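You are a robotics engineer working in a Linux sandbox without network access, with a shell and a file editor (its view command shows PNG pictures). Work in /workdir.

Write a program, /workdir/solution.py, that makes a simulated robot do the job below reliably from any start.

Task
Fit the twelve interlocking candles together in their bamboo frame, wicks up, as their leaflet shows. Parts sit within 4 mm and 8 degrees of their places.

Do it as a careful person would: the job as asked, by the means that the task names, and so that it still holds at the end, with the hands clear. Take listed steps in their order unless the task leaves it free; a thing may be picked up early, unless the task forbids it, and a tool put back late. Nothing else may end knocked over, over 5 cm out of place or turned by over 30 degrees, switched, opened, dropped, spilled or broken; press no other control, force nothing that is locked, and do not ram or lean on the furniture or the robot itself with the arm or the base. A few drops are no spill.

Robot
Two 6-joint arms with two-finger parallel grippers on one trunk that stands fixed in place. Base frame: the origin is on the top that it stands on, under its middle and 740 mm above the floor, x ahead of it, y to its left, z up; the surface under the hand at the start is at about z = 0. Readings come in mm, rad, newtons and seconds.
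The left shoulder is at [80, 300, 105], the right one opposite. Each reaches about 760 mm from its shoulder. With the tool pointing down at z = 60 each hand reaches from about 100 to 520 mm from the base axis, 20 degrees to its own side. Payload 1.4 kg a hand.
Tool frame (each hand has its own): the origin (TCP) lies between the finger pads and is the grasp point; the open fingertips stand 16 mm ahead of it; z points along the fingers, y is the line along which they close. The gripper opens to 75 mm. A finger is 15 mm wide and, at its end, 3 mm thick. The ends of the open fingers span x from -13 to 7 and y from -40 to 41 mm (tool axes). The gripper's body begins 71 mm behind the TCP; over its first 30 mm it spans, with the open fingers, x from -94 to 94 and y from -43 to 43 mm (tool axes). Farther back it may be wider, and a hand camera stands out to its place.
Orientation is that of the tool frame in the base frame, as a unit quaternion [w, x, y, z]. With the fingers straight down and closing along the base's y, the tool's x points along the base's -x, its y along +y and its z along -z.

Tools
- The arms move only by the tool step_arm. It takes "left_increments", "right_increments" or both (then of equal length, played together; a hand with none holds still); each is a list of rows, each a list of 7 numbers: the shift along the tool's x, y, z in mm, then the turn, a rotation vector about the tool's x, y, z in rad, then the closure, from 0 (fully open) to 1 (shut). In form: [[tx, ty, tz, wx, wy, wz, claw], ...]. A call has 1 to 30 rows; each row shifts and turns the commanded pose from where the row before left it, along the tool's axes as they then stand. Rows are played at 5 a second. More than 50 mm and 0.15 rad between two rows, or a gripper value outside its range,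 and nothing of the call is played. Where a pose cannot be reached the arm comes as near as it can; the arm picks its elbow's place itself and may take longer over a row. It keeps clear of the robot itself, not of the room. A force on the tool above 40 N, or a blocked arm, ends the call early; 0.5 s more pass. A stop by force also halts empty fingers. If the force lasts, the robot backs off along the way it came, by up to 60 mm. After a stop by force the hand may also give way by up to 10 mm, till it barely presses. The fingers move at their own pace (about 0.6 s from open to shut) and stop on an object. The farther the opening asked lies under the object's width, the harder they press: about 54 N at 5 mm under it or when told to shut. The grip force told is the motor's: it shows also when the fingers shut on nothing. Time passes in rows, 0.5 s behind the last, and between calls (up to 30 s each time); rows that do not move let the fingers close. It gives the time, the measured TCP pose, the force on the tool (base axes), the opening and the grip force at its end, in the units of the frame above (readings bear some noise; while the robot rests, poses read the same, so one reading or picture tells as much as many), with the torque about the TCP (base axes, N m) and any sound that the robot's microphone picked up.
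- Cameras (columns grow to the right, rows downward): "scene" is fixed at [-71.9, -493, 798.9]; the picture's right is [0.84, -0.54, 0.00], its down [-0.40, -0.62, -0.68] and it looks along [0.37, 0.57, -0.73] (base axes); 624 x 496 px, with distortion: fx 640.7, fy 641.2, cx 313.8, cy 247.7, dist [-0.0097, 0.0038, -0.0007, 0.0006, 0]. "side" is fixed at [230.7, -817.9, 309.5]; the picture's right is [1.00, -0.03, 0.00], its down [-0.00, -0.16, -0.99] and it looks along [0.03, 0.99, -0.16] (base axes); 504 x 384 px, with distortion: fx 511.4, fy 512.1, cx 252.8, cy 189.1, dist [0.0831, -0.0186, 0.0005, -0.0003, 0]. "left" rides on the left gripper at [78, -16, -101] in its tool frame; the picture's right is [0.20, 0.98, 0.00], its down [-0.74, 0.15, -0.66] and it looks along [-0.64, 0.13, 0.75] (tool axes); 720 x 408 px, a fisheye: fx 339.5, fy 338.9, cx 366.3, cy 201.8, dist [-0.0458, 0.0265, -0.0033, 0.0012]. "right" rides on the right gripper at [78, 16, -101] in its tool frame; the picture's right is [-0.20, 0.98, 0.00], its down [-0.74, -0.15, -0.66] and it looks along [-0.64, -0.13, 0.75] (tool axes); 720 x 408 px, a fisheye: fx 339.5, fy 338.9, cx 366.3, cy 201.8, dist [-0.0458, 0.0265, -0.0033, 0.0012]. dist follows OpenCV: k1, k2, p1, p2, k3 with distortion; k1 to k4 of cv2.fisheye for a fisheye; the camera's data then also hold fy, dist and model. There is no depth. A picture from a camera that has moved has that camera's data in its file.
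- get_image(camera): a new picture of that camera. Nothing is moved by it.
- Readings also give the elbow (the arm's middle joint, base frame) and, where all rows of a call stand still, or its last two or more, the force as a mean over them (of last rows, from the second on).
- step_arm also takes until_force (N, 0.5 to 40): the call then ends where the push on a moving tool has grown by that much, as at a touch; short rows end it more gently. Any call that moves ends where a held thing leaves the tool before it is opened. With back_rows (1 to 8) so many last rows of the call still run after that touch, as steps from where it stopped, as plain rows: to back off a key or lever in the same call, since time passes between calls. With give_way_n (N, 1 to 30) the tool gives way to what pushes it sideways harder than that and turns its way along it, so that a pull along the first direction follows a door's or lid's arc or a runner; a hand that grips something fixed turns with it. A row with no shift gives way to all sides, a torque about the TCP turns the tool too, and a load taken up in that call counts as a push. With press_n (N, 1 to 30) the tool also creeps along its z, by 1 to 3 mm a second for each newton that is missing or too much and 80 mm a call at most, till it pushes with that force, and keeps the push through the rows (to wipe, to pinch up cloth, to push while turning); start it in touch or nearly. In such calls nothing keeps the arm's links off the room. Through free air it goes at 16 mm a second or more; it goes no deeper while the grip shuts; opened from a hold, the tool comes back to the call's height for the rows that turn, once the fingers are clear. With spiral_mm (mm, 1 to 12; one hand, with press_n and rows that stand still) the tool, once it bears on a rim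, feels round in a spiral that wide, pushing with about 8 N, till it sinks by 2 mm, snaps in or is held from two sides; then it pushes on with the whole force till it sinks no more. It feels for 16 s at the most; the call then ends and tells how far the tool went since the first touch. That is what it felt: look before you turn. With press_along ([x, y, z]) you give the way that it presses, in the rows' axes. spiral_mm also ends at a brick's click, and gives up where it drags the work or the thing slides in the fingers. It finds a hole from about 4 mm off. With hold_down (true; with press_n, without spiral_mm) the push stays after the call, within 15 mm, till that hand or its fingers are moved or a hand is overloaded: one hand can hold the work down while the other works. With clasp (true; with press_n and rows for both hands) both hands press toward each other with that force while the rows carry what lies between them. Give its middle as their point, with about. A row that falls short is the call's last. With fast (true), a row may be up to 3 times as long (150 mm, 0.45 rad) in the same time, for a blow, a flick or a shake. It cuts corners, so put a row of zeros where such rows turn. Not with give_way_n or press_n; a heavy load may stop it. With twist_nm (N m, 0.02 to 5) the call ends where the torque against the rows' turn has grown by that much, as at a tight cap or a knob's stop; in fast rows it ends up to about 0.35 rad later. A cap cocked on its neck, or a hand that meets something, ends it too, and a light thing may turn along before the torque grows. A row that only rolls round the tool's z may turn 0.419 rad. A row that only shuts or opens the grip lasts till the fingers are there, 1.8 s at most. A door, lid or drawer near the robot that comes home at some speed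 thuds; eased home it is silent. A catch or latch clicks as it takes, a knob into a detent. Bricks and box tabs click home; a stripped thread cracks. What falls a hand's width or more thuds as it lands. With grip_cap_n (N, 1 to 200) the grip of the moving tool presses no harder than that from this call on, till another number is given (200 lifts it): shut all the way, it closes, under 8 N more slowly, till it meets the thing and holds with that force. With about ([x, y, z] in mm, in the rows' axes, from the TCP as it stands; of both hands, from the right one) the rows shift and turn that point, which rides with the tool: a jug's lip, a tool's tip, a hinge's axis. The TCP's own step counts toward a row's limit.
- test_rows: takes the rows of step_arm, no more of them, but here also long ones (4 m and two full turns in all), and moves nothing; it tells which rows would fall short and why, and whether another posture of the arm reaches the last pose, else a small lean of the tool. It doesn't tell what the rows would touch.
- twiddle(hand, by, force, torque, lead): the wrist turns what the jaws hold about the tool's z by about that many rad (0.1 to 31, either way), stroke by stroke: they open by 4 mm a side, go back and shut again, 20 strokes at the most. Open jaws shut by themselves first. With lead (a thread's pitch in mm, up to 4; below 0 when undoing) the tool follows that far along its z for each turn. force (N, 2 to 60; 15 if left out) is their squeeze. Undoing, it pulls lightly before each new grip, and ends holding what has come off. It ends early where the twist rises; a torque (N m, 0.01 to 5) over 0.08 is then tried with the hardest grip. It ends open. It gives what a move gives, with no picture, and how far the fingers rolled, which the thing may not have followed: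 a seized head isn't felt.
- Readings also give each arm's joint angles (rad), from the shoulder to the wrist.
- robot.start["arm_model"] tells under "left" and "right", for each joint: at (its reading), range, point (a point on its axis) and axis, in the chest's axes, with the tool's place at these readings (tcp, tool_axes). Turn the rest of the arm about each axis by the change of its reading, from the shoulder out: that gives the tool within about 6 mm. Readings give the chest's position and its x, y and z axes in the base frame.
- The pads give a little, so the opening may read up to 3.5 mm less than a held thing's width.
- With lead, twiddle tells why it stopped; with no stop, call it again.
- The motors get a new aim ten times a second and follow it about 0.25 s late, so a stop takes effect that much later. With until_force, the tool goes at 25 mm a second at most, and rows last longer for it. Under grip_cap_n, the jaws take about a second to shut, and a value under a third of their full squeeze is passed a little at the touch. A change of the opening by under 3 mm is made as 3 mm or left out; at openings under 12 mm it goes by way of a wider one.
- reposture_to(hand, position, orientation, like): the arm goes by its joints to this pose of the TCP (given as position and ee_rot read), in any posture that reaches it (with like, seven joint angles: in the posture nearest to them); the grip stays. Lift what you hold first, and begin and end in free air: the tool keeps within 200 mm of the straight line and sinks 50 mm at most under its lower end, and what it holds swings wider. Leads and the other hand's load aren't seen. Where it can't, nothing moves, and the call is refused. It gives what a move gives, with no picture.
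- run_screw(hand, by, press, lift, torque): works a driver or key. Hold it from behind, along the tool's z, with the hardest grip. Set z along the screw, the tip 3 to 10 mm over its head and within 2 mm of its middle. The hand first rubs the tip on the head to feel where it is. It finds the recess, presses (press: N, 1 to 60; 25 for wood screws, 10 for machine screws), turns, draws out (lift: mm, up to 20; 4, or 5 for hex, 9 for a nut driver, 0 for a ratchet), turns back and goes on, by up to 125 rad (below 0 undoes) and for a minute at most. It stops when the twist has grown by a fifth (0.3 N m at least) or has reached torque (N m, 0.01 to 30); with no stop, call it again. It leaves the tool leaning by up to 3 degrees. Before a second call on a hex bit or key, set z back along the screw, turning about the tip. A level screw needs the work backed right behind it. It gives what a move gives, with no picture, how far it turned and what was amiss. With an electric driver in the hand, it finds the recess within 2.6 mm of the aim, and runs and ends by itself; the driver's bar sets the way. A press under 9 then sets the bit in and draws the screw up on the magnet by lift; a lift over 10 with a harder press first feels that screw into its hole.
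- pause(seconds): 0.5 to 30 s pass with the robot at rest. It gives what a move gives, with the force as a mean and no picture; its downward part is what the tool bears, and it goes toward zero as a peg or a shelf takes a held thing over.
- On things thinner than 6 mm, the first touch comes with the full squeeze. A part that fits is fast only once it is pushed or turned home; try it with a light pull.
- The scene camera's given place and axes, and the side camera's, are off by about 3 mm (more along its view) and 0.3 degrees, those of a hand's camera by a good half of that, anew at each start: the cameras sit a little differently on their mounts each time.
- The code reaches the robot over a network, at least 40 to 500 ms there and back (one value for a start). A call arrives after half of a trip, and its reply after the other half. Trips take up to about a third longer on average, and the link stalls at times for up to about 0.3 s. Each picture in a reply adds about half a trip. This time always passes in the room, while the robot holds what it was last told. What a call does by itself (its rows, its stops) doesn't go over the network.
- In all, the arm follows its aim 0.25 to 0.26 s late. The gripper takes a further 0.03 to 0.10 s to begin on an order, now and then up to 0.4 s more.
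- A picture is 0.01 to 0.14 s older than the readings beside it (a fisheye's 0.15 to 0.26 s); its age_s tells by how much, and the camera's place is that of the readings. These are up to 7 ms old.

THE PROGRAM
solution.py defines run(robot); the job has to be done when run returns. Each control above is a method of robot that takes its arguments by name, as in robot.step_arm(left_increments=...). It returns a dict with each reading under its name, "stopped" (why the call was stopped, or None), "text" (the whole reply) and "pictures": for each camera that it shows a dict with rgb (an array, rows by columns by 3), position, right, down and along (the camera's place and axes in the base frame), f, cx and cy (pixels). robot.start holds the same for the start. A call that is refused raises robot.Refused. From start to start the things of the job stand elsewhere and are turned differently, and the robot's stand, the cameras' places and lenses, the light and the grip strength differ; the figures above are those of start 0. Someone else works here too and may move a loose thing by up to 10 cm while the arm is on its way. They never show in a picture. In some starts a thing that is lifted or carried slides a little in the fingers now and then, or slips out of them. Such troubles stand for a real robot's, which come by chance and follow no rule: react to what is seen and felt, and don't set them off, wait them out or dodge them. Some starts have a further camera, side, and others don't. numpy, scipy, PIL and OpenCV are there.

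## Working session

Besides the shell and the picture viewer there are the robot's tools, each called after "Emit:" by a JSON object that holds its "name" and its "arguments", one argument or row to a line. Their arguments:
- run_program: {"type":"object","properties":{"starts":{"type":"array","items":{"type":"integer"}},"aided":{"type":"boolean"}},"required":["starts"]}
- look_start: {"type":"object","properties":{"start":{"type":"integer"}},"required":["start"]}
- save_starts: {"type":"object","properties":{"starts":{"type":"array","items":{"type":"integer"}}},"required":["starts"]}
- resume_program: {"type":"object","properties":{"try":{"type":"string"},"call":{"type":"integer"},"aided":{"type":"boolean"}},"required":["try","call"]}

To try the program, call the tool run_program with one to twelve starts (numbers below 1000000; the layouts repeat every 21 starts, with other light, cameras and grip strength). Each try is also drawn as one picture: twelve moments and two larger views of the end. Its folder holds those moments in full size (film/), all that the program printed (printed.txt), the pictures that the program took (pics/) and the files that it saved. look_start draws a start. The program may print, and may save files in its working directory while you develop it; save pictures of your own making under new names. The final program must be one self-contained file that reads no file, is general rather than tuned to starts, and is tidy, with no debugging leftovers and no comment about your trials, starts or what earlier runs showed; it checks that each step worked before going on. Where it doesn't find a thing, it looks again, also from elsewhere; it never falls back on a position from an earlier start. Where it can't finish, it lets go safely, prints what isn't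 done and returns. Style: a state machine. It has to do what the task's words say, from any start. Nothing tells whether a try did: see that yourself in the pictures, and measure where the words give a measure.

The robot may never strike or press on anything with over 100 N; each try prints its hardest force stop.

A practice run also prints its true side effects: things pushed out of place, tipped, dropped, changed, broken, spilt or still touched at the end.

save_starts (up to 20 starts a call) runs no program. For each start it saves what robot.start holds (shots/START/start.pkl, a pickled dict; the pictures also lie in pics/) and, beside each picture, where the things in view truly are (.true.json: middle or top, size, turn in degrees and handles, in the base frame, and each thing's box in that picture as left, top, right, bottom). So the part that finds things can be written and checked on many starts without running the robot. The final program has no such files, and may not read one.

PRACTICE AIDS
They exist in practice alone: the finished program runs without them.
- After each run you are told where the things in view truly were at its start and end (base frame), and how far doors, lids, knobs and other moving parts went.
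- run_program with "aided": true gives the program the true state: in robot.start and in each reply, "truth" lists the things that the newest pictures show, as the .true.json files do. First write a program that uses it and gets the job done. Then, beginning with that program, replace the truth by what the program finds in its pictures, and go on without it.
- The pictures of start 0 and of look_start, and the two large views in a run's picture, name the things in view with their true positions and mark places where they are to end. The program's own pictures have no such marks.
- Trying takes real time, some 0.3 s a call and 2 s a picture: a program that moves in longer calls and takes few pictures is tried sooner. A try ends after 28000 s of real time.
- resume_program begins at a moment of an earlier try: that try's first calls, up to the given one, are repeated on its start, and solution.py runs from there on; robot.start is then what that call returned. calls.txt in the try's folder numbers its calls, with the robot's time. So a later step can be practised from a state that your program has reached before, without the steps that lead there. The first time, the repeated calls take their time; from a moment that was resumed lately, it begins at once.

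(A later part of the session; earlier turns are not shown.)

View /workdir/v/a.png

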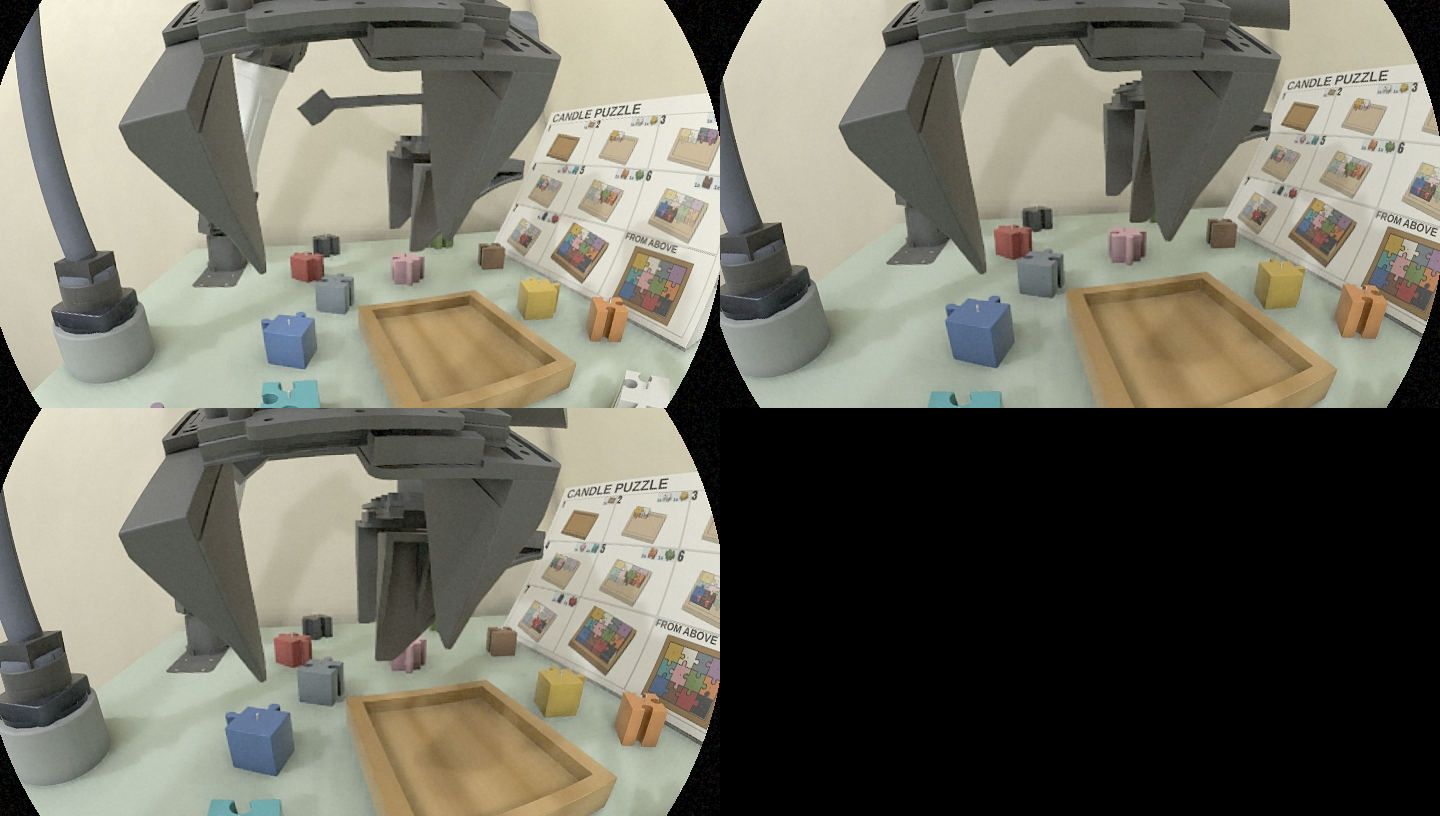

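```bash
cd /workdir && ls -la . src runs && cat src/a_head.py src/b_parts.py
```

```text
.:
total 120
drwxr-xr-x  9 agent agent  4096 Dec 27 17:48 .
drwxr-xr-x 22 root  root   4096 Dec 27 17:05 ..
drwxr-xr-x  2 agent agent  4096 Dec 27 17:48 __pycache__
-rw-r--r--  1 agent agent  4240 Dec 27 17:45 ba.py
-rw-r--r--  1 agent agent  1240 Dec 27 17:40 cam0.py
-rw-r--r--  1 agent agent  1599 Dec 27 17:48 dev.py
-rw-r--r--  1 agent agent  1503 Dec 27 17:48 e1.py
-rw-r--r--  1 agent agent  1804 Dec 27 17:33 exp_base.py
-rw-r--r--  1 agent agent  1316 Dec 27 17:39 kin0.py
-rwxr-xr-x  1 agent agent   160 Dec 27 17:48 mk.sh
drwxr-xr-x  2 agent agent  4096 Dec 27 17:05 pics
-rw-r--r--  1 agent agent   657 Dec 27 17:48 rec.py
drwxr-xr-x  5 agent agent  4096 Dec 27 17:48 runs
drwxr-xr-x 42 agent agent  4096 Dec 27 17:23 shots
-rw-r--r--  1 agent agent 30496 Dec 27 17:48 solution.py
drwxr-xr-x  2 agent agent  4096 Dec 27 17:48 src
drwxr-xr-x  3 agent agent  4096 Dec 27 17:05 start0
-rw-r--r--  1 agent agent  1912 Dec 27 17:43 t1.py
-rw-r--r--  1 agent agent  2389 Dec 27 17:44 t2.py
-rw-r--r--  1 agent agent   396 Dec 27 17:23 tl.py
drwxr-xr-x  2 agent agent  4096 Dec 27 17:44 v

runs:
total 20
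drwxr-xr-x 5 agent agent 4096 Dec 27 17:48 .
drwxr-xr-x 9 agent agent 4096 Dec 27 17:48 ..
drwxr-xr-x 4 agent agent 4096 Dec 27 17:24 003_start0
drwxr-xr-x 4 agent agent 4096 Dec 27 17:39 004_start0
drwxr-xr-x 4 agent agent 4096 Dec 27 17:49 005_start0

src:
total 44
drwxr-xr-x 2 agent agent 4096 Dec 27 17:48 .
drwxr-xr-x 9 agent agent 4096 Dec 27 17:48 ..
-rw-r--r-- 1 agent agent 2437 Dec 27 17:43 a_head.py
-rw-r--r-- 1 agent agent 7678 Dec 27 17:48 b_parts.py
-rw-r--r-- 1 agent agent 9420 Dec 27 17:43 c_view.py
-rw-r--r-- 1 agent agent 8801 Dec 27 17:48 d_arm.py
"""Fits twelve interlocking candles into their bamboo frame, in the leaflet's order.

Lengths are in mm and angles in rad. A pose is a 4 x 4 matrix. The joints' readings are only
good to some degrees, so every fine move is steered by fitting the known outlines of the
frame and the candles to the pictures of the hand cameras.
"""
import itertools
import math

import cv2
import numpy as np
from scipy import ndimage

DEG = math.pi / 180
UP = np.array([0.0, 0.0, 1.0])


# ---------------------------------------------------------------- poses

def rotation(vector):
    return cv2.Rodrigues(np.asarray(vector, float))[0]


def rotation_vector(matrix):
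    skew = np.array([matrix[2, 1] - matrix[1, 2], matrix[0, 2] - matrix[2, 0], matrix[1, 0] - matrix[0, 1]]) / 2
    sine, cosine = np.linalg.norm(skew), (np.trace(matrix) - 1) / 2
    if cosine < -0.99:
        return cv2.Rodrigues(np.ascontiguousarray(matrix))[0].ravel()
    return skew * (math.atan2(sine, cosine) / sine if sine > 1e-9 else 1.0)


def pose(position=(0, 0, 0), axes=None):
    result = np.eye(4)
    result[:3, 3] = position
    if axes is not None:
        u, _, vt = np.linalg.svd(axes)
        result[:3, :3] = u @ vt
    return result


def turn(axis, angle):
    result = np.eye(4)
    result[:3, :3] = rotation(np.eye(3)["xyz".index(axis)] * angle)
    return result


def flat_pose(x, y, yaw, z=0.0):
    return pose((x, y, z)) @ turn("z", yaw)


def inverse(p):
    result = np.eye(4)
    result[:3, :3] = p[:3, :3].T
    result[:3, 3] = -p[:3, :3].T @ p[:3, 3]
    return result


def apply(p, points):
    return np.asarray(points, float) @ p[:3, :3].T + p[:3, 3]


def nudged(p, step):
    """The pose shifted by step[:3] and turned about its own origin by step[3:], both in base axes."""
    result = p.copy()
    result[:3, :3] = rotation(step[3:]) @ p[:3, :3]
    result[:3, 3] += step[:3]
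    return result


def difference(to, start):
    """The step that nudges start onto to."""
    return np.r_[to[:3, 3] - start[:3, 3], rotation_vector(to[:3, :3] @ start[:3, :3].T)]


def raised(p, height):
    return pose((0, 0, height)) @ p


def yaw_of(p):
    return math.atan2(p[1, 0] - p[0, 1], p[0, 0] + p[1, 1])


def tilt_of(p):
    return math.acos(np.clip(p[2, 2], -1, 1))


def wrap(angle):
    return (angle + math.pi) % (2 * math.pi) - math.pi


def unit(vectors):
    return vectors / (np.linalg.norm(vectors, axis=-1, keepdims=True) + 1e-12)


# ---------------------------------------------------------------- the parts

PITCH, HALF, HEIGHT = 36.0, 17.43, 33.6
KNOB_AT, KNOB_RADIUS, KNOB_NECK = 23.57, 4.32, 3.0
SOCKET_AT, SOCKET_RADIUS, SOCKET_MOUTH = 12.42, 5.42, 4.1
FRAME_OUTER, FRAME_INNER, FRAME_HEIGHT, FRAME_FLOOR = (84.2, 66.3), (72.62, 54.56), 25.5, 10.0

# The leaflet's picture from above, row by row, which is also the order of its steps. The sides are
# right, up, left, down: a knob (+1), a socket (-1) or flat (0), and its place along x or y.
CANDLES = {
    "yellow": ((+1, -1.8), (0, 0.0), (0, 0.0), (+1, 0.0)),
    "white": ((+1, -1.8), (0, 0.0), (-1, -1.8), (-1, -1.8)),
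    "grey": ((-1, 1.8), (0, 0.0), (-1, -1.8), (+1, 1.8)),
    "purple": ((0, 0.0), (0, 0.0), (+1, 1.8), (+1, 1.8)),
    "teal": ((-1, 0.0), (-1, 0.0), (0, 0.0), (-1, 1.8)),
    "pink": ((-1, 1.8), (+1, -1.8), (+1, 0.0), (+1, 1.8)),
    "green": ((+1, -1.8), (-1, 1.8), (+1, 1.8), (+1, -1.8)),
    "orange": ((0, 0.0), (-1, 1.8), (-1, -1.8), (-1, 0.0)),
    "blue": ((+1, -1.8), (+1, 1.8), (0, 0.0), (0, 0.0)),
    "brown": ((-1, 1.8), (-1, 1.8), (-1, -1.8), (0, 0.0)),
    "red": ((+1, 0.0), (-1, -1.8), (+1, 1.8), (0, 0.0)),
    "black": ((0, 0.0), (+1, 0.0), (-1, 0.0), (0, 0.0)),
}
ORDER = list(CANDLES)


def slot(name):
    """A candle's place in the frame's own axes."""
    row, column = divmod(ORDER.index(name), 4)
    return pose(((column - 1.5) * PITCH, (1 - row) * PITCH, FRAME_FLOOR))


def line_points(a, b, spacing):
    """Points along a straight edge, kept off its ends, and the edge's direction at each."""
    a, b = np.array(a, float), np.array(b, float)
    length = np.linalg.norm(b - a)
    margin = min(0.9, length / 2) / length
    share = np.linspace(margin, 1 - margin, max(1, int(length / spacing)))
    return a + share[:, None] * (b - a), np.tile((b - a) / length, (len(share), 1))


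class Shape:
    """A solid in its own axes: points on its edges, and a test of what lies inside it."""

    def __init__(self, edges):
        self.points, self.tangents = (np.vstack(part) for part in zip(*edges))

    def edge_points(self, eye):
        return self.points, self.tangents

    def hides(self, eye, points):
        """Which points lie behind this solid, seen from the eye (all in its own axes)."""
        rays = eye - points
        length = np.linalg.norm(rays, axis=1)
        rays = rays / length[:, None]
        with np.errstate(divide="ignore", invalid="ignore"):
            first, second = (self.box[0] - points) / rays, (self.box[1] - points) / rays
        enter = np.maximum(np.nanmax(np.minimum(first, second), axis=1), 0.0)
        leave = np.minimum(np.nanmin(np.maximum(first, second), axis=1), length)
        near = np.flatnonzero(leave > enter)
        hidden = np.zeros(len(points), bool)
        if len(near):
            along = enter[near, None] + (leave - enter)[near, None] * np.linspace(0, 1, self.probes)
            hidden[near] = (self.distance(points[near, None] + along[..., None] * rays[near, None]) < -0.15).any(axis=1)
        return hidden


class CandleShape(Shape):
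    probes = 24

    def __init__(self, sides):
        self.sides, self.knobs = sides, []
        flat, outline = [], []
        for index, (kind, offset) in enumerate(sides):
            axes = rotation(UP * index * math.pi / 2)[:2, :2]
            along = offset if index in (0, 3) else -offset
            corners = [(HALF, -HALF), (HALF, HALF)]
            if kind:
                at, radius, neck = (KNOB_AT, KNOB_RADIUS, KNOB_NECK) if kind > 0 else (SOCKET_AT, SOCKET_RADIUS, SOCKET_MOUTH)
                span = math.pi - math.asin(neck / radius)
                angle = np.linspace(-span, span, 19)
                arc = np.c_[at + kind * radius * np.cos(angle), along + radius * np.sin(angle)]
                flat.append((arc[1:-1] @ axes.T, np.c_[-kind * np.sin(angle), np.cos(angle)][1:-1] @ axes.T))
                corners[1:1] = [(HALF, along - neck), (HALF, along + neck)]
                outline.append(np.vstack([corners[:2], arc, corners[2:3]]) @ axes.T)
                if kind > 0:
                    self.knobs.append(axes @ (at, along))
            else:
                outline.append(np.array(corners[:1]) @ axes.T)
            flat += [line_points(axes @ a, axes @ b, 1.5) for a, b in zip(corners[::2], corners[1::2])]
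        self.outline = np.vstack(outline)
        self.rim, self.rim_tangents = (np.vstack(part) for part in zip(*flat))
        edges = [(np.c_[self.rim, np.full(len(self.rim), z)], np.c_[self.rim_tangents, np.zeros(len(self.rim))])
                 for z in (HEIGHT, 0.0)]
        edges += [line_points((x, y, 0), (x, y, HEIGHT), 2.5) for x in (-HALF, HALF) for y in (-HALF, HALF)]
        super().__init__(edges)
        self.box = np.array([np.r_[self.outline.min(axis=0), 0.0], np.r_[self.outline.max(axis=0), HEIGHT]])
        inside = np.zeros((801, 801), np.uint8)
        cv2.fillPoly(inside, [np.round((self.outline + 40) * 160).astype(np.int32)], 1, shift=4)
        self.field = (ndimage.distance_transform_edt(1 - inside) - ndimage.distance_transform_edt(inside)) / 10 + 0.05

    def edge_points(self, eye):
        """The fixed edges, and the lines along which the eye's rays graze the knobs."""
        edges = [(self.points, self.tangents)]
        for centre in self.knobs:
            way = eye[:2] - centre
            if np.linalg.norm(way) > 2 * KNOB_RADIUS:
                for sign in (-1, 1):
                    angle = math.atan2(way[1], way[0]) + sign * math.acos(KNOB_RADIUS / np.linalg.norm(way))
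                    out = np.array([math.cos(angle), math.sin(angle)])
                    if out @ unit(centre) > -0.55:
                        x, y = centre + KNOB_RADIUS * out
                        edges.append(line_points((x, y, 0), (x, y, HEIGHT), 2.5))
        return tuple(np.vstack(part) for part in zip(*edges))

    def distance(self, points):
        """Roughly how far the points lie outside the candle; below zero inside."""
        flat = np.clip(points[..., :2], -40, 40)
        cell = np.round((flat + 40) * 10).astype(int)
        beside = self.field[cell[..., 1], cell[..., 0]] + np.linalg.norm(points[..., :2] - flat, axis=-1)
        return np.maximum(beside, np.abs(points[..., 2] - HEIGHT / 2) - HEIGHT / 2)


class FrameShape(Shape):
    probes = 40

    def __init__(self):
        edges = []
        for (x, y), low in ((FRAME_OUTER, 0.0), (FRAME_INNER, FRAME_FLOOR)):
            corners = [(x, -y), (x, y), (-x, y), (-x, -y)]
            for a, b in zip(corners, corners[1:] + corners[:1]):
                edges += [line_points((*a, z), (*b, z), 3.0) for z in (FRAME_HEIGHT, low)]
                edges.append(line_points((*a, low), (*a, FRAME_HEIGHT), 3.0))
        super().__init__(edges)
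        self.box = np.array([(-FRAME_OUTER[0], -FRAME_OUTER[1], 0.0), (*FRAME_OUTER, FRAME_HEIGHT)])

    def distance(self, points):
        flat, z = np.abs(points[..., :2]), points[..., 2]
        outside = np.maximum((flat - FRAME_OUTER).max(axis=-1), np.abs(z - FRAME_HEIGHT / 2) - FRAME_HEIGHT / 2)
        return np.maximum(outside, np.minimum((FRAME_INNER - flat).min(axis=-1), z - FRAME_FLOOR))


class Body:
    """A part, and where it is believed to be in the base frame (None while it is not found)."""

    def __init__(self, name, shape, where=None):
        self.name, self.shape, self.pose = name, shape, where

    def at(self, where):
        return Body(self.name, self.shape, where)

    def middle(self):
        return apply(self.pose, (0, 0, self.shape.box[1, 2] / 2))

    def distance(self, points):
        return self.shape.distance(apply(inverse(self.pose), points))
```

```bash
cd /workdir && cat src/c_view.py src/d_arm.py
```

```text
# ---------------------------------------------------------------- pictures and edge fits

def sample(image, pixels):
    """The image's values at these pixels (an array of any shape by 2)."""
    flat = pixels.reshape(-1, 2).astype(np.float32)
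    count = len(flat)
    flat = np.vstack([flat, np.zeros((-count % 512 or 512, 2), np.float32)]).reshape(-1, 512, 2)
    values = cv2.remap(image, flat, None, cv2.INTER_LINEAR, borderMode=cv2.BORDER_REPLICATE)
    return values.reshape(-1, *image.shape[2:])[:count].reshape(pixels.shape[:-1] + image.shape[2:])


class View:
    """One picture with its camera."""

    def __init__(self, picture):
        self.image = picture["rgb"].astype(np.float32)
        self.pose = pose(picture["position"], np.array([picture["right"], picture["down"], picture["along"]], float).T)
        self.focal = np.array([picture["f"], picture.get("fy", picture["f"])], float)
        self.centre = np.array([picture["cx"], picture["cy"]], float)
        self.fisheye = picture.get("model") == "fisheye"
        self.dist = np.array(picture.get("dist", [0.0] * 5), float)
        self.usable = np.zeros(self.image.shape[:2], np.uint8)
        self.usable[3:-3, 3:-3] = 1
        if self.fisheye:
            rows, columns = np.indices(self.usable.shape)
            self.usable[np.hypot(columns - self.centre[0], rows - self.centre[1]) > 1.02 * self.focal[0]] = 0

    @property
    def eye(self):
        return self.pose[:3, 3]

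    def pixels_of(self, local):
        """Pixels of points given in the camera's own axes."""
        x, y, z = local[..., 0], local[..., 1], local[..., 2]
        k = self.dist
        if self.fisheye:
            radius = np.hypot(x, y) + 1e-9
            angle = np.minimum(np.arctan2(radius, z), 1.5)
            a2 = angle * angle
            gain = angle * (1 + a2 * (k[0] + a2 * (k[1] + a2 * (k[2] + a2 * k[3])))) / radius
            return np.stack([x * gain, y * gain], -1) * self.focal + self.centre
        z = np.maximum(z, 0.5 * np.hypot(x, y) + 1e-9)
        x, y = x / z, y / z
        r2 = x * x + y * y
        gain = 1 + r2 * (k[0] + r2 * (k[1] + r2 * k[4]))
        return np.stack([x * gain + 2 * k[2] * x * y + k[3] * (r2 + 2 * x * x),
                         y * gain + 2 * k[3] * x * y + k[2] * (r2 + 2 * y * y)], -1) * self.focal + self.centre

    def project(self, points):
        return self.pixels_of((points - self.eye) @ self.pose[:3, :3])

    def rays(self, pixels):
        matrix = np.array([[self.focal[0], 0, self.centre[0]], [0, self.focal[1], self.centre[1]], [0, 0, 1]])
        undistort = cv2.fisheye.undistortPoints if self.fisheye else cv2.undistortPoints
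        flat = undistort(np.asarray(pixels, float).reshape(-1, 1, 2), matrix, self.dist).reshape(-1, 2)
        return unit(np.c_[flat, np.ones(len(flat))] @ self.pose[:3, :3].T)

    def on_level(self, pixels, z):
        """Where the pixels' rays meet the level plane at this height."""
        rays = self.rays(pixels)
        return self.eye + rays * ((z - self.eye[2]) / np.minimum(rays[:, 2:], -1e-3))

    def shows(self, pixels):
        """Which pixels lie in the picture, clear of the camera's own gripper."""
        column = np.clip(np.round(pixels[..., 0]), 0, self.usable.shape[1] - 1).astype(int)
        row = np.clip(np.round(pixels[..., 1]), 0, self.usable.shape[0] - 1).astype(int)
        return self.usable[row, column] > 0


def visible_edges(view, body, others):
    """The body's edge points (own axes) that the view shows, with their tangents."""
    points, tangents = body.shape.edge_points(apply(inverse(body.pose), view.eye))
    world = apply(body.pose, points)
    ahead = unit(world - view.eye)
    keep = view.shows(view.project(world)) & (np.linalg.norm(np.cross(ahead, tangents @ body.pose[:3, :3].T), axis=1) > 0.25)
    for other in [body] + [b for b in others if b is not body]:
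        if keep.any():
            into = inverse(other.pose)
            keep[keep] = ~other.shape.hides(apply(into, view.eye), apply(into, world[keep]))
    return points[keep], tangents[keep]


def image_edges(view, body, points, tangents):
    """Pixels of edge points, the edge's normal there, and how far a shift of the point moves it along that normal."""
    world = apply(body.pose, points)
    pixels = view.project(world)
    slopes = (view.project(world[:, None] + 0.05 * np.eye(3)) - pixels[:, None]) / 0.05
    along = unit(np.einsum("nk,nkd->nd", tangents @ body.pose[:3, :3].T, slopes))
    normals = np.c_[along[:, 1], -along[:, 0]]
    return world, pixels, normals, np.einsum("nkd,nd->nk", slopes, normals)


def find_edges(view, pixels, normals, reach):
    """Looks along each normal for the likeliest colour step. Gives its offset in pixels and its strength, 0 to 1."""
    steps = np.arange(-reach - 3, reach + 3.01, 0.5)
    sideways = np.c_[-normals[:, 1], normals[:, 0]]
    line = pixels[:, None] + steps[:, None] * normals[:, None]
    profile = sum(sample(view.image, line + shift * sideways[:, None]) for shift in (-1.0, 0.0, 1.0)) / 3
    slope = np.linalg.norm(ndimage.gaussian_filter1d(profile, 1.3, axis=1, order=1), axis=2) * 2
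    before, middle, after = slope[:, :-2], slope[:, 1:-1], slope[:, 2:]
    offsets = steps[1:-1] + 0.25 * (before - after) / np.minimum(before - 2 * middle + after, -1e-6)
    strength = middle ** 2 / (middle ** 2 + 6.0 ** 2)
    peak = (middle >= before) & (middle > after) & (np.abs(offsets) <= reach)
    merit = np.where(peak, strength * middle ** 0.25 * np.exp(-0.5 * np.minimum((offsets / (0.6 * reach)) ** 2, 50)), 0.0)
    best = merit.argmax(axis=1)[:, None]
    pick = lambda values: np.take_along_axis(values, best, axis=1)[:, 0]
    found = pick(merit) > 0
    return np.where(found, pick(offsets), 0.0), np.where(found, pick(strength), 0.0)


def spread(shift, tilt, yaw=None, rise=None):
    """How far a pose may be off: along x, y, z and about x, y, z."""
    return np.array([shift, shift, shift if rise is None else rise, tilt, tilt, tilt if yaw is None else yaw], float)


def standing(shift, yaw):
    return spread(shift, 0.0, yaw, 0.0)


FIXED = np.zeros(6)


class Fit:
    """Moves bodies and the camera, each within its spread, until the bodies' edges lie on the picture's.

    Afterwards support[name] is the share of a body's visible edge points that lie on an edge, count[name]
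    their number, and doubt[name] (also for "camera") the covariance that is left of its pose.
    """

    def __init__(self, view, bodies, spreads, camera_spread=FIXED, others=(), reaches=(6, 4, 3, 2, 1.5, 1.5), priors=None):
        self.view, self.bodies = view, bodies
        movers = bodies + [view]
        spreads = np.concatenate(list(spreads) + [camera_spread])
        free = spreads > 0
        priors = priors or [mover.pose.copy() for mover in movers]
        for index, reach in enumerate(reaches):
            if index in (0, 2, 4):
                edges = [visible_edges(view, body, bodies + list(others)) for body in bodies]
            jacobian, offsets, strength, owner = self.measure(edges, reach)
            pulled = np.concatenate([difference(prior, mover.pose) for prior, mover in zip(priors, movers)])[free]
            stiffness = spreads[free] ** -2.0
            jacobian, step = jacobian[:, free], np.zeros(free.sum())
            for cut in (1.5 * reach, reach, 0.6 * reach):
                misfit = (offsets - jacobian @ step) / cut
                weight = strength * np.maximum(1 - misfit ** 2, 0) ** 2 / (0.4 * reach) ** 2
                normal = jacobian.T @ (weight[:, None] * jacobian) + np.diag(stiffness)
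                step = np.linalg.solve(normal, jacobian.T @ (weight * offsets) + stiffness * pulled)
            self.misfit = offsets - jacobian @ step
            full = np.zeros(len(free))
            full[free] = step
            for mover, part in zip(movers, full.reshape(-1, 6)):
                mover.pose = nudged(mover.pose, part)
        covariance = np.zeros((len(free), len(free)))
        covariance[np.ix_(free, free)] = np.linalg.inv(normal)
        names = [body.name for body in bodies]
        self.doubt = {name: covariance[6 * i:6 * i + 6, 6 * i:6 * i + 6] for i, name in enumerate(names + ["camera"])}
        on_edge = (np.abs(self.misfit) < 0.7) * np.minimum(2 * strength, 1)
        self.count = {name: int((owner == i).sum()) for i, name in enumerate(names)}
        self.support = {name: on_edge[owner == i].sum() / max(self.count[name], 1) for i, name in enumerate(names)}
        self.edges, self.strength, self.owner = edges, strength, owner

    def measure(self, edges, reach):
        view, parts = self.view, []
        for index, (body, (points, tangents)) in enumerate(zip(self.bodies, edges)):
            world, pixels, normals, slopes = image_edges(view, body, points, tangents)
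            jacobian = np.zeros((len(points), 6 * len(self.bodies) + 6))
            jacobian[:, 6 * index:6 * index + 6] = np.c_[slopes, np.cross(world - body.pose[:3, 3], slopes)]
            jacobian[:, -6:] = -np.c_[slopes, np.cross(world - view.eye, slopes)]
            parts.append((jacobian, pixels, normals, np.full(len(points), index)))
        jacobian, pixels, normals, owner = (np.concatenate(part) for part in zip(*parts))
        if not len(owner):
            return jacobian, np.zeros(0), np.zeros(0), owner
        return (jacobian, *find_edges(view, pixels, normals, reach), owner)


# ---------------------------------------------------------------- the arms

JOINTS = [0, 1, 3, 4, 5, 6]
UPRIGHT = np.array([0.0, 0.4, 1.3, math.pi - 1.7, math.pi / 2, 0.0])
TOOL_DOWN = turn("y", math.pi)
FULL_OPENING = 75.0


def hinge(point, axis, angle):
    result = np.eye(4)
    i, j = (axis + 1) % 3, (axis + 2) % 3
    result[i, i] = result[j, j] = math.cos(angle)
    result[j, i] = math.sin(angle)
    result[i, j] = -result[j, i]
    result[:3, 3] = point - result[:3, :3] @ point
    return result


class Linkage:
    """An arm's ideal geometry, told from the posture UPRIGHT, in which the tool points straight down."""
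    AXES = (2, 1, 1, 1, 0, 2)

    def __init__(self, start, side):
        model = start["arm_model"][side]
        moved = pose(start["chest position"], np.array(start["chest axes"], float).T)
        self.limits = np.array(model["range"], float)[JOINTS]
        points, self.signs = [], np.zeros(6)
        for i, joint in enumerate(JOINTS):
            point, axis = np.array(model["point"][joint], float), unit(np.array(model["axis"][joint], float))
            points.append(apply(moved, point))
            self.signs[i] = np.sign((moved[:3, :3] @ axis)[self.AXES[i]])
            moved = moved @ pose(point, rotation(axis * (UPRIGHT[i] - model["at"][joint]))) @ pose(-point)
        self.points = np.array(points)
        self.points[:, 1] = self.points[0, 1]
        self.points[4:] = (self.points[5, 0], self.points[0, 1], self.points[4, 2])
        self.tool = pose(apply(moved, model["tcp"])) @ TOOL_DOWN
        self.base = self.points[0]

    def links(self, angles):
        """How each link has moved from where it is in the posture UPRIGHT."""
        result, moved = [], np.eye(4)
        for point, axis, angle in zip(self.points, self.AXES, self.signs * (angles - UPRIGHT)):
            moved = moved @ hinge(point, axis, angle)
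            result.append(moved)
        return result

    def forward(self, angles):
        return self.links(angles)[-1] @ self.tool

    def solve(self, tool):
        """The joint angles for a pose of the tool, whatever the joints' limits; None if it is too far."""
        moved = tool @ inverse(self.tool)
        shoulder, elbow, pitch, wrist = self.points[1:5]
        way = apply(moved, wrist) - self.base
        swing = math.atan2(way[1], way[0])
        moved = hinge(self.base, 2, -swing) @ moved
        lean, side = math.atan2(moved[0, 2], moved[2, 2]), -math.asin(np.clip(moved[1, 2], -1, 1))
        roll = math.atan2(moved[1, 0], moved[1, 1])
        plane = lambda vector: complex(vector[2], vector[0])
        upper, fore = plane(elbow - shoulder), plane(pitch - elbow)
        span = plane(apply(moved, wrist) - shoulder) - plane(wrist - pitch) * np.exp(1j * lean)
        cosine = (abs(span) ** 2 - abs(upper) ** 2 - abs(fore) ** 2) / (2 * abs(upper) * abs(fore))
        if abs(cosine) > 1:
            return None
        bend = math.acos(cosine) - np.angle(fore / upper)
        lift = np.angle(span / (upper + fore * np.exp(1j * bend)))
        return UPRIGHT + self.signs * np.array([swing, lift, bend, lean - lift - bend, side, roll])

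    def twists(self, angles, point):
        """How a pose at this point is nudged by a turn of each joint (6 by 6)."""
        columns = []
        for moved, origin, axis, sign in zip(self.links(angles), self.points, self.AXES, self.signs):
            direction = moved[:3, axis] * sign
            columns.append(np.r_[np.cross(direction, point - apply(moved, origin)), direction])
        return np.array(columns).T


class Stopped(Exception):
    """A move ended early."""


class Arm:
    """One arm, driven by its true joint angles as far as they are known.

    errors holds what the readings miss: six joint offsets, the shift and the tilt of the arm's foot,
    and the shift of the camera on its mount. play is what the last picture showed beyond that.
    """
    ERROR_SPREAD = np.r_[np.array([1.2, 1.5, 1.5, 3.0, 3.0, 2.0]) * DEG, 10.0, 10.0, 3.0, 1.0 * DEG, 1.0 * DEG, 1.2, 1.2, 1.2]
    PLAY_SPREAD = np.array([0.2, 0.15, 0.15, 0.2, 0.3, 0.3]) * DEG

    def __init__(self, robot, side):
        self.robot, self.side = robot, side
        self.linkage = Linkage(robot.start, side)
        self.errors, self.play = np.zeros(len(self.ERROR_SPREAD)), np.zeros(6)
        self.read(robot.start)
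        self.command, self.closure = self.measured.copy(), 1 - self.width / FULL_OPENING
        self.mount = None

    def read(self, reply):
        w, *vector = unit(np.array(reply[self.side + "_ee_rot"], float))
        size = np.linalg.norm(vector)
        self.reading = pose(reply[self.side + "_position"], rotation(np.array(vector) / size * 2 * math.atan2(size, w)))
        self.measured = self.linkage.solve(self.reading)
        self.width = float(reply[self.side + "_width"])
        self.force = np.array(reply[self.side + "_ft_force"], float)

    def foot(self):
        """Takes the ideal arm to where it truly stands."""
        base = self.linkage.base
        return pose(base + self.errors[6:9], rotation(np.r_[self.errors[9:11], 0.0])) @ pose(-base)

    def angles(self):
        return self.measured + self.errors[:6] + self.play

    def tool(self, angles=None):
        return self.foot() @ self.linkage.forward(self.angles() if angles is None else angles)

    def lens(self):
        """The camera's pose in the tool's axes."""
        return pose(self.errors[11:14]) @ self.mount

    def slack(self, angles):
        """How far the joint that is nearest to its end still is from it."""
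        read = angles - self.errors[:6]
        return min((read - self.linkage.limits[:, 0]).min(), (self.linkage.limits[:, 1] - read).min())

    def solve(self, tool, margin=0.03):
        """True joint angles for a pose of the tool, or None if the joints don't allow it."""
        angles = self.linkage.solve(inverse(self.foot()) @ tool)
        return angles if angles is not None and self.slack(angles) >= margin else None

    def solve_leaning(self, tool, most=45 * DEG):
        """Like solve, but leans the tool outward as far as the wrist needs it."""
        way = tool[:3, 3] - self.linkage.base
        axis = unit(np.array([way[1], -way[0], 0.0]))
        for lean in np.arange(0, most + 1e-6, 1.5 * DEG):
            angles = self.solve(nudged(tool, np.r_[0, 0, 0, axis * lean]))
            if angles is not None:
                return angles
        return None

    def play_rows(self, commands, opening=None, **options):
        """Plays one row for each set of commanded joint angles; raises Stopped if that ends early."""
        if opening is not None:
            self.closure = float(np.clip(1 - opening / FULL_OPENING, 0, 1))
        for first in range(0, len(commands), 30):
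            rows, before = [], self.linkage.forward(self.command)
            for self.command in commands[first:first + 30]:
                after = self.linkage.forward(self.command)
                step = inverse(before) @ after
                rows.append([*map(float, step[:3, 3]), *map(float, rotation_vector(step[:3, :3])), self.closure])
                before = after
            reply = self.robot.step_arm(**{self.side + "_increments": rows}, **options)
            self.read(reply)
            trouble = reply["stopped"] or next((key for key in reply if "out of reach" in key), None)
            if trouble:
                self.command = self.measured.copy()
                raise Stopped(trouble)

    def rows_through(self, commands, pace):
        """Cuts the way through these commanded joint angles into rows of at most pace mm."""
        rows, before = [], self.command
        for after in commands:
            after = np.clip(after, self.linkage.limits[:, 0] + 0.004, self.linkage.limits[:, 1] - 0.004)
            count = 1
            while True:
                part = np.linspace(before, after, count + 1)
                poses = [self.linkage.forward(angles) for angles in part]
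                steps = np.array([difference(b, a) for a, b in zip(poses, poses[1:])])
                excess = max(np.linalg.norm(steps[:, :3], axis=1).max() / pace, np.linalg.norm(steps[:, 3:], axis=1).max() / 0.14)
                if excess <= 1:
                    break
                count = max(count + 1, int(count * excess))
            rows += list(part[1:])
            before = after
        return rows

    def move(self, way, pace=40.0, opening=None, rest=1, **options):
        """Goes through these true joint angles."""
        rows = self.rows_through([angles - self.errors[:6] - self.play for angles in way], pace)
        self.play_rows(rows + rows[-1:] * rest, opening, **options)

    def set_opening(self, opening, **options):
        self.play_rows([self.command] * 2, opening, **options)
```

```bash
cd /workdir && cat dev.py rec.py mk.sh e1.py tl.py t1.py
```

```text
import glob,pickle,json,sys
for f in sorted(glob.glob('/workdir/src/[a-y]_*.py')): exec(compile(open(f).read(),f,'exec'))
from tl import truth,start
np.set_printoptions(precision=2,suppress=True,linewidth=170)
SH={n:CandleShape(s) for n,s in CANDLES.items()}; SH['frame']=FrameShape()
def true_bodies(tr):
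    out={}
    for t in tr:
        n=t['name'].split()[0]; n='frame' if n=='bamboo' else n
        if n in SH and ('candle' in t['name']):
            P=flat_pose(*t['centre'][:2],t['yaw']*DEG,t['centre'][2]-(13 if n=='frame' else 17))
            out[n]=Body(n,SH[n],P@pose(np.r_[-SH[n].box.mean(0)[:2],0]))
    return out
def draw(view,bodies,scale=2,crop=None,col=(0,255,0),im=None):
    if im is None: im=cv2.resize(view.image[:,:,::-1].astype(np.uint8),None,fx=scale,fy=scale,interpolation=cv2.INTER_CUBIC)
    for b in bodies:
        p,_=visible_edges(view,b,bodies)
        for u in view.project(apply(b.pose,p)): cv2.circle(im,tuple(np.round(((u+.5)*scale-.5)*16).astype(int)),10,col,-1,cv2.LINE_AA,4)
    if crop: im=im[crop[1]*scale:crop[3]*scale,crop[0]*scale:crop[2]*scale]
    return im
def grid(t,n):
    t=list(t)+[t[0]*0]*(-len(t)%n); return np.vstack([np.hstack(t[i:i+n]) for i in range(0,len(t),n)])
def loadpic(f):
    d=json.load(open(f+'.json')); d['rgb']=cv2.imread(f+'.png')[:,:,::-1].copy(); return d
def loadlog(run):
    d=glob.glob(f'/workdir/runs/{run}*')[0]; L=pickle.load(open(d+'/log.pkl','rb'))
    for n,k,r,t in L:
        for p in r.get('pictures',{}).values(): p['rgb']=cv2.imdecode(p['rgb'],1)
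    return L
class Fake:
    def __init__(s,st): s.start=st

import pickle as _pickle
class Recorder:
    def __init__(s,robot):
        s._r=robot; s.start=robot.start; s.Refused=robot.Refused; s.log=[('start',{},robot.start,'')]; s.tag=''
    def __getattr__(s,n):
        def f(**k):
            r=getattr(s._r,n)(**k); s.log.append((n,k,r,s.tag)); return r
        return f
    def save(s):
        import cv2
        out=[]
        for n,k,r,t in s.log:
            r=dict(r)
            if 'pictures' in r: r['pictures']={c:{a:(cv2.imencode('.png',b)[1] if a=='rgb' else b) for a,b in p.items()} for c,p in r['pictures'].items()}
            out.append((n,k,r,t))
        _pickle.dump(out,open('log.pkl','wb'))
#!/bin/bash
# mk.sh exp.py : library parts + recorder + experiment -> solution.py
cat src/[a-y]_*.py rec.py $1 > solution.py; python3 -m py_compile solution.py
def run(robot):
    robot=Recorder(robot)
    try:
        L,R=Arm(robot,'left'),Arm(robot,'right')
        def go(a,x,y,z,yaw,tilt=0,**k):
            q=a.solve_leaning(flat_pose(x,y,yaw*DEG,z)@turn('y',-tilt*DEG)@TOOL_DOWN); print(a.side,q)
            a.move([q],**k)
        def pic(c,tag): robot.tag=tag; robot.get_image(camera=c)
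        go(R,300,-300,160,0)
        go(L,300,60,110,0)
        go(R,230,-130,140,90,40); pic('right','hand')
        go(R,250,-80,110,90,35); pic('right','hand')
        go(L,270,30,100,0); pic('right','hand')
        go(L,270,30,100,-90); pic('right','hand')
        for w in (75,55,35,0):
            L.set_opening(w); pic('left','open%d'%w); pic('right','hand')
        go(R,230,-130,140,90,40); go(R,250,-330,180,0)
        L.set_opening(45)
        go(L,320,-5,70,-30)
        q0=L.command.copy()
        down=L.linkage.solve(raised(L.linkage.forward(q0),-5))-q0; print('down',down)
        s=np.sign(down); s[[0,4,5]]=1
        rng=np.random.default_rng(1)
        for i in range(24):
            d=rng.normal(size=6)*np.r_[.7,.7,0.3,.003,.003,.01]*(i%12>3)
            q=L.linkage.solve(nudged(L.linkage.forward(q0),d))
            A=np.array([.014,.014,.024,.024,.024,.03])
            if i<12: L.play_rows([q-s*A,q-s*A,q-s*A*.6,q-s*A*.3,q,q])
            else: L.play_rows([q+s*A*k for k in (-1,-1,.75,.75,-.55,-.55,.4,.4,-.25,-.25,.1,.1,0)])
            robot.tag=('runup' if i<12 else 'dither',q); robot.get_image(camera='left')
    finally: robot.save()
import json,pickle,os,numpy as np
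def truth(i):
    T={}
    for c in ['scene','left','right','side']:
        f=f'/workdir/shots/{i}/pics/000_{c}.true.json'
        if os.path.exists(f):
            for t in json.load(open(f))['things']:
                T[(t['name'],tuple(t['centre']))]=t
    return list(T.values())
def start(i): return pickle.load(open(f'/workdir/shots/{i}/start.pkl','rb'))
from dev import *
import time
L=pickle.load(open('runs/004_start0/log.pkl','rb')); pics=[l for l in L if l['kind']=='pic']
def coarse(v,bodies):
    # brute-force camera turn on oriented gradients
    g=cv2.GaussianBlur(v.image,(0,0),2.0); gx=cv2.Sobel(g,-1,1,0)/8; gy=cv2.Sobel(g,-1,0,1)/8
    P=[];N=[]
    for b in bodies:
        w,px,n,_=image_edges(v,b,*visible_edges(v,b,bodies)); P.append(w[::2]);N.append(n[::2])
    P=np.vstack(P);N=np.vstack(N); best=(0,None); P0=v.pose.copy(); c=np.zeros(6)
    for rng,st in ((7,0.7),(1,0.25)):
      for a in np.arange(-rng,rng+.01,st):
        for b in np.arange(-rng,rng+.01,st):
          for r in ((-3,0,3) if rng>2 else (-1,0,1)):
            s=c+np.r_[0,0,0,P0[:3,:3]@np.array([a,b,r])*DEG]; v.pose=nudged(P0,s); px=v.project(P)
            m=np.linalg.norm(sample(gx,px)*N[:,:1]+sample(gy,px)*N[:,1:],axis=1); sc=(m/(m+5)).mean()
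            if sc>best[0]: best=(sc,s)
      c=best[1]
    v.pose=nudged(P0,c)
def mask(v):
    cv2.fillPoly(v.usable,[np.array([(277,128),(262,134),(125,275),(175,408),(530,408),(580,345),(466,160),(450,162),(432,330),(252,345)])],0)
if __name__=='__main__':
  out=[];tiles=[]
  for i,l in enumerate(pics):
    if 36<i: break
    v=View(l['pic']); mask(v); P0=v.pose.copy(); B=true_bodies(truth(0))
    bs=[b for b in B.values() if np.linalg.norm(b.middle()-v.eye)<(330 if b.name=='frame' else 260) and len(visible_edges(v,b,[])[0])>40]
    t=time.time(); coarse(v,bs); t1=time.time()
    f=Fit(v,bs,[standing(.4,.4*DEG)]*len(bs),spread(15,6*DEG),reaches=(8,8,6,6,4,3,2,1.5,1.5))
    d=difference(v.pose,P0)
    print(i,l['tag'],d[:3],d[3:]/DEG,{k:round(s,2) for k,s in f.support.items()},round(time.time()-t1,2))
    out.append((i,v.pose,{b.name:b.pose for b in bs}))
    if i in (5,10,16,25,34,36): tiles.append(draw(v,bs,2,(120,0,600,260)))
  cv2.imwrite('v/a.png',grid(tiles,2)); pickle.dump(out,open('v/fits4.pkl','wb'))
```

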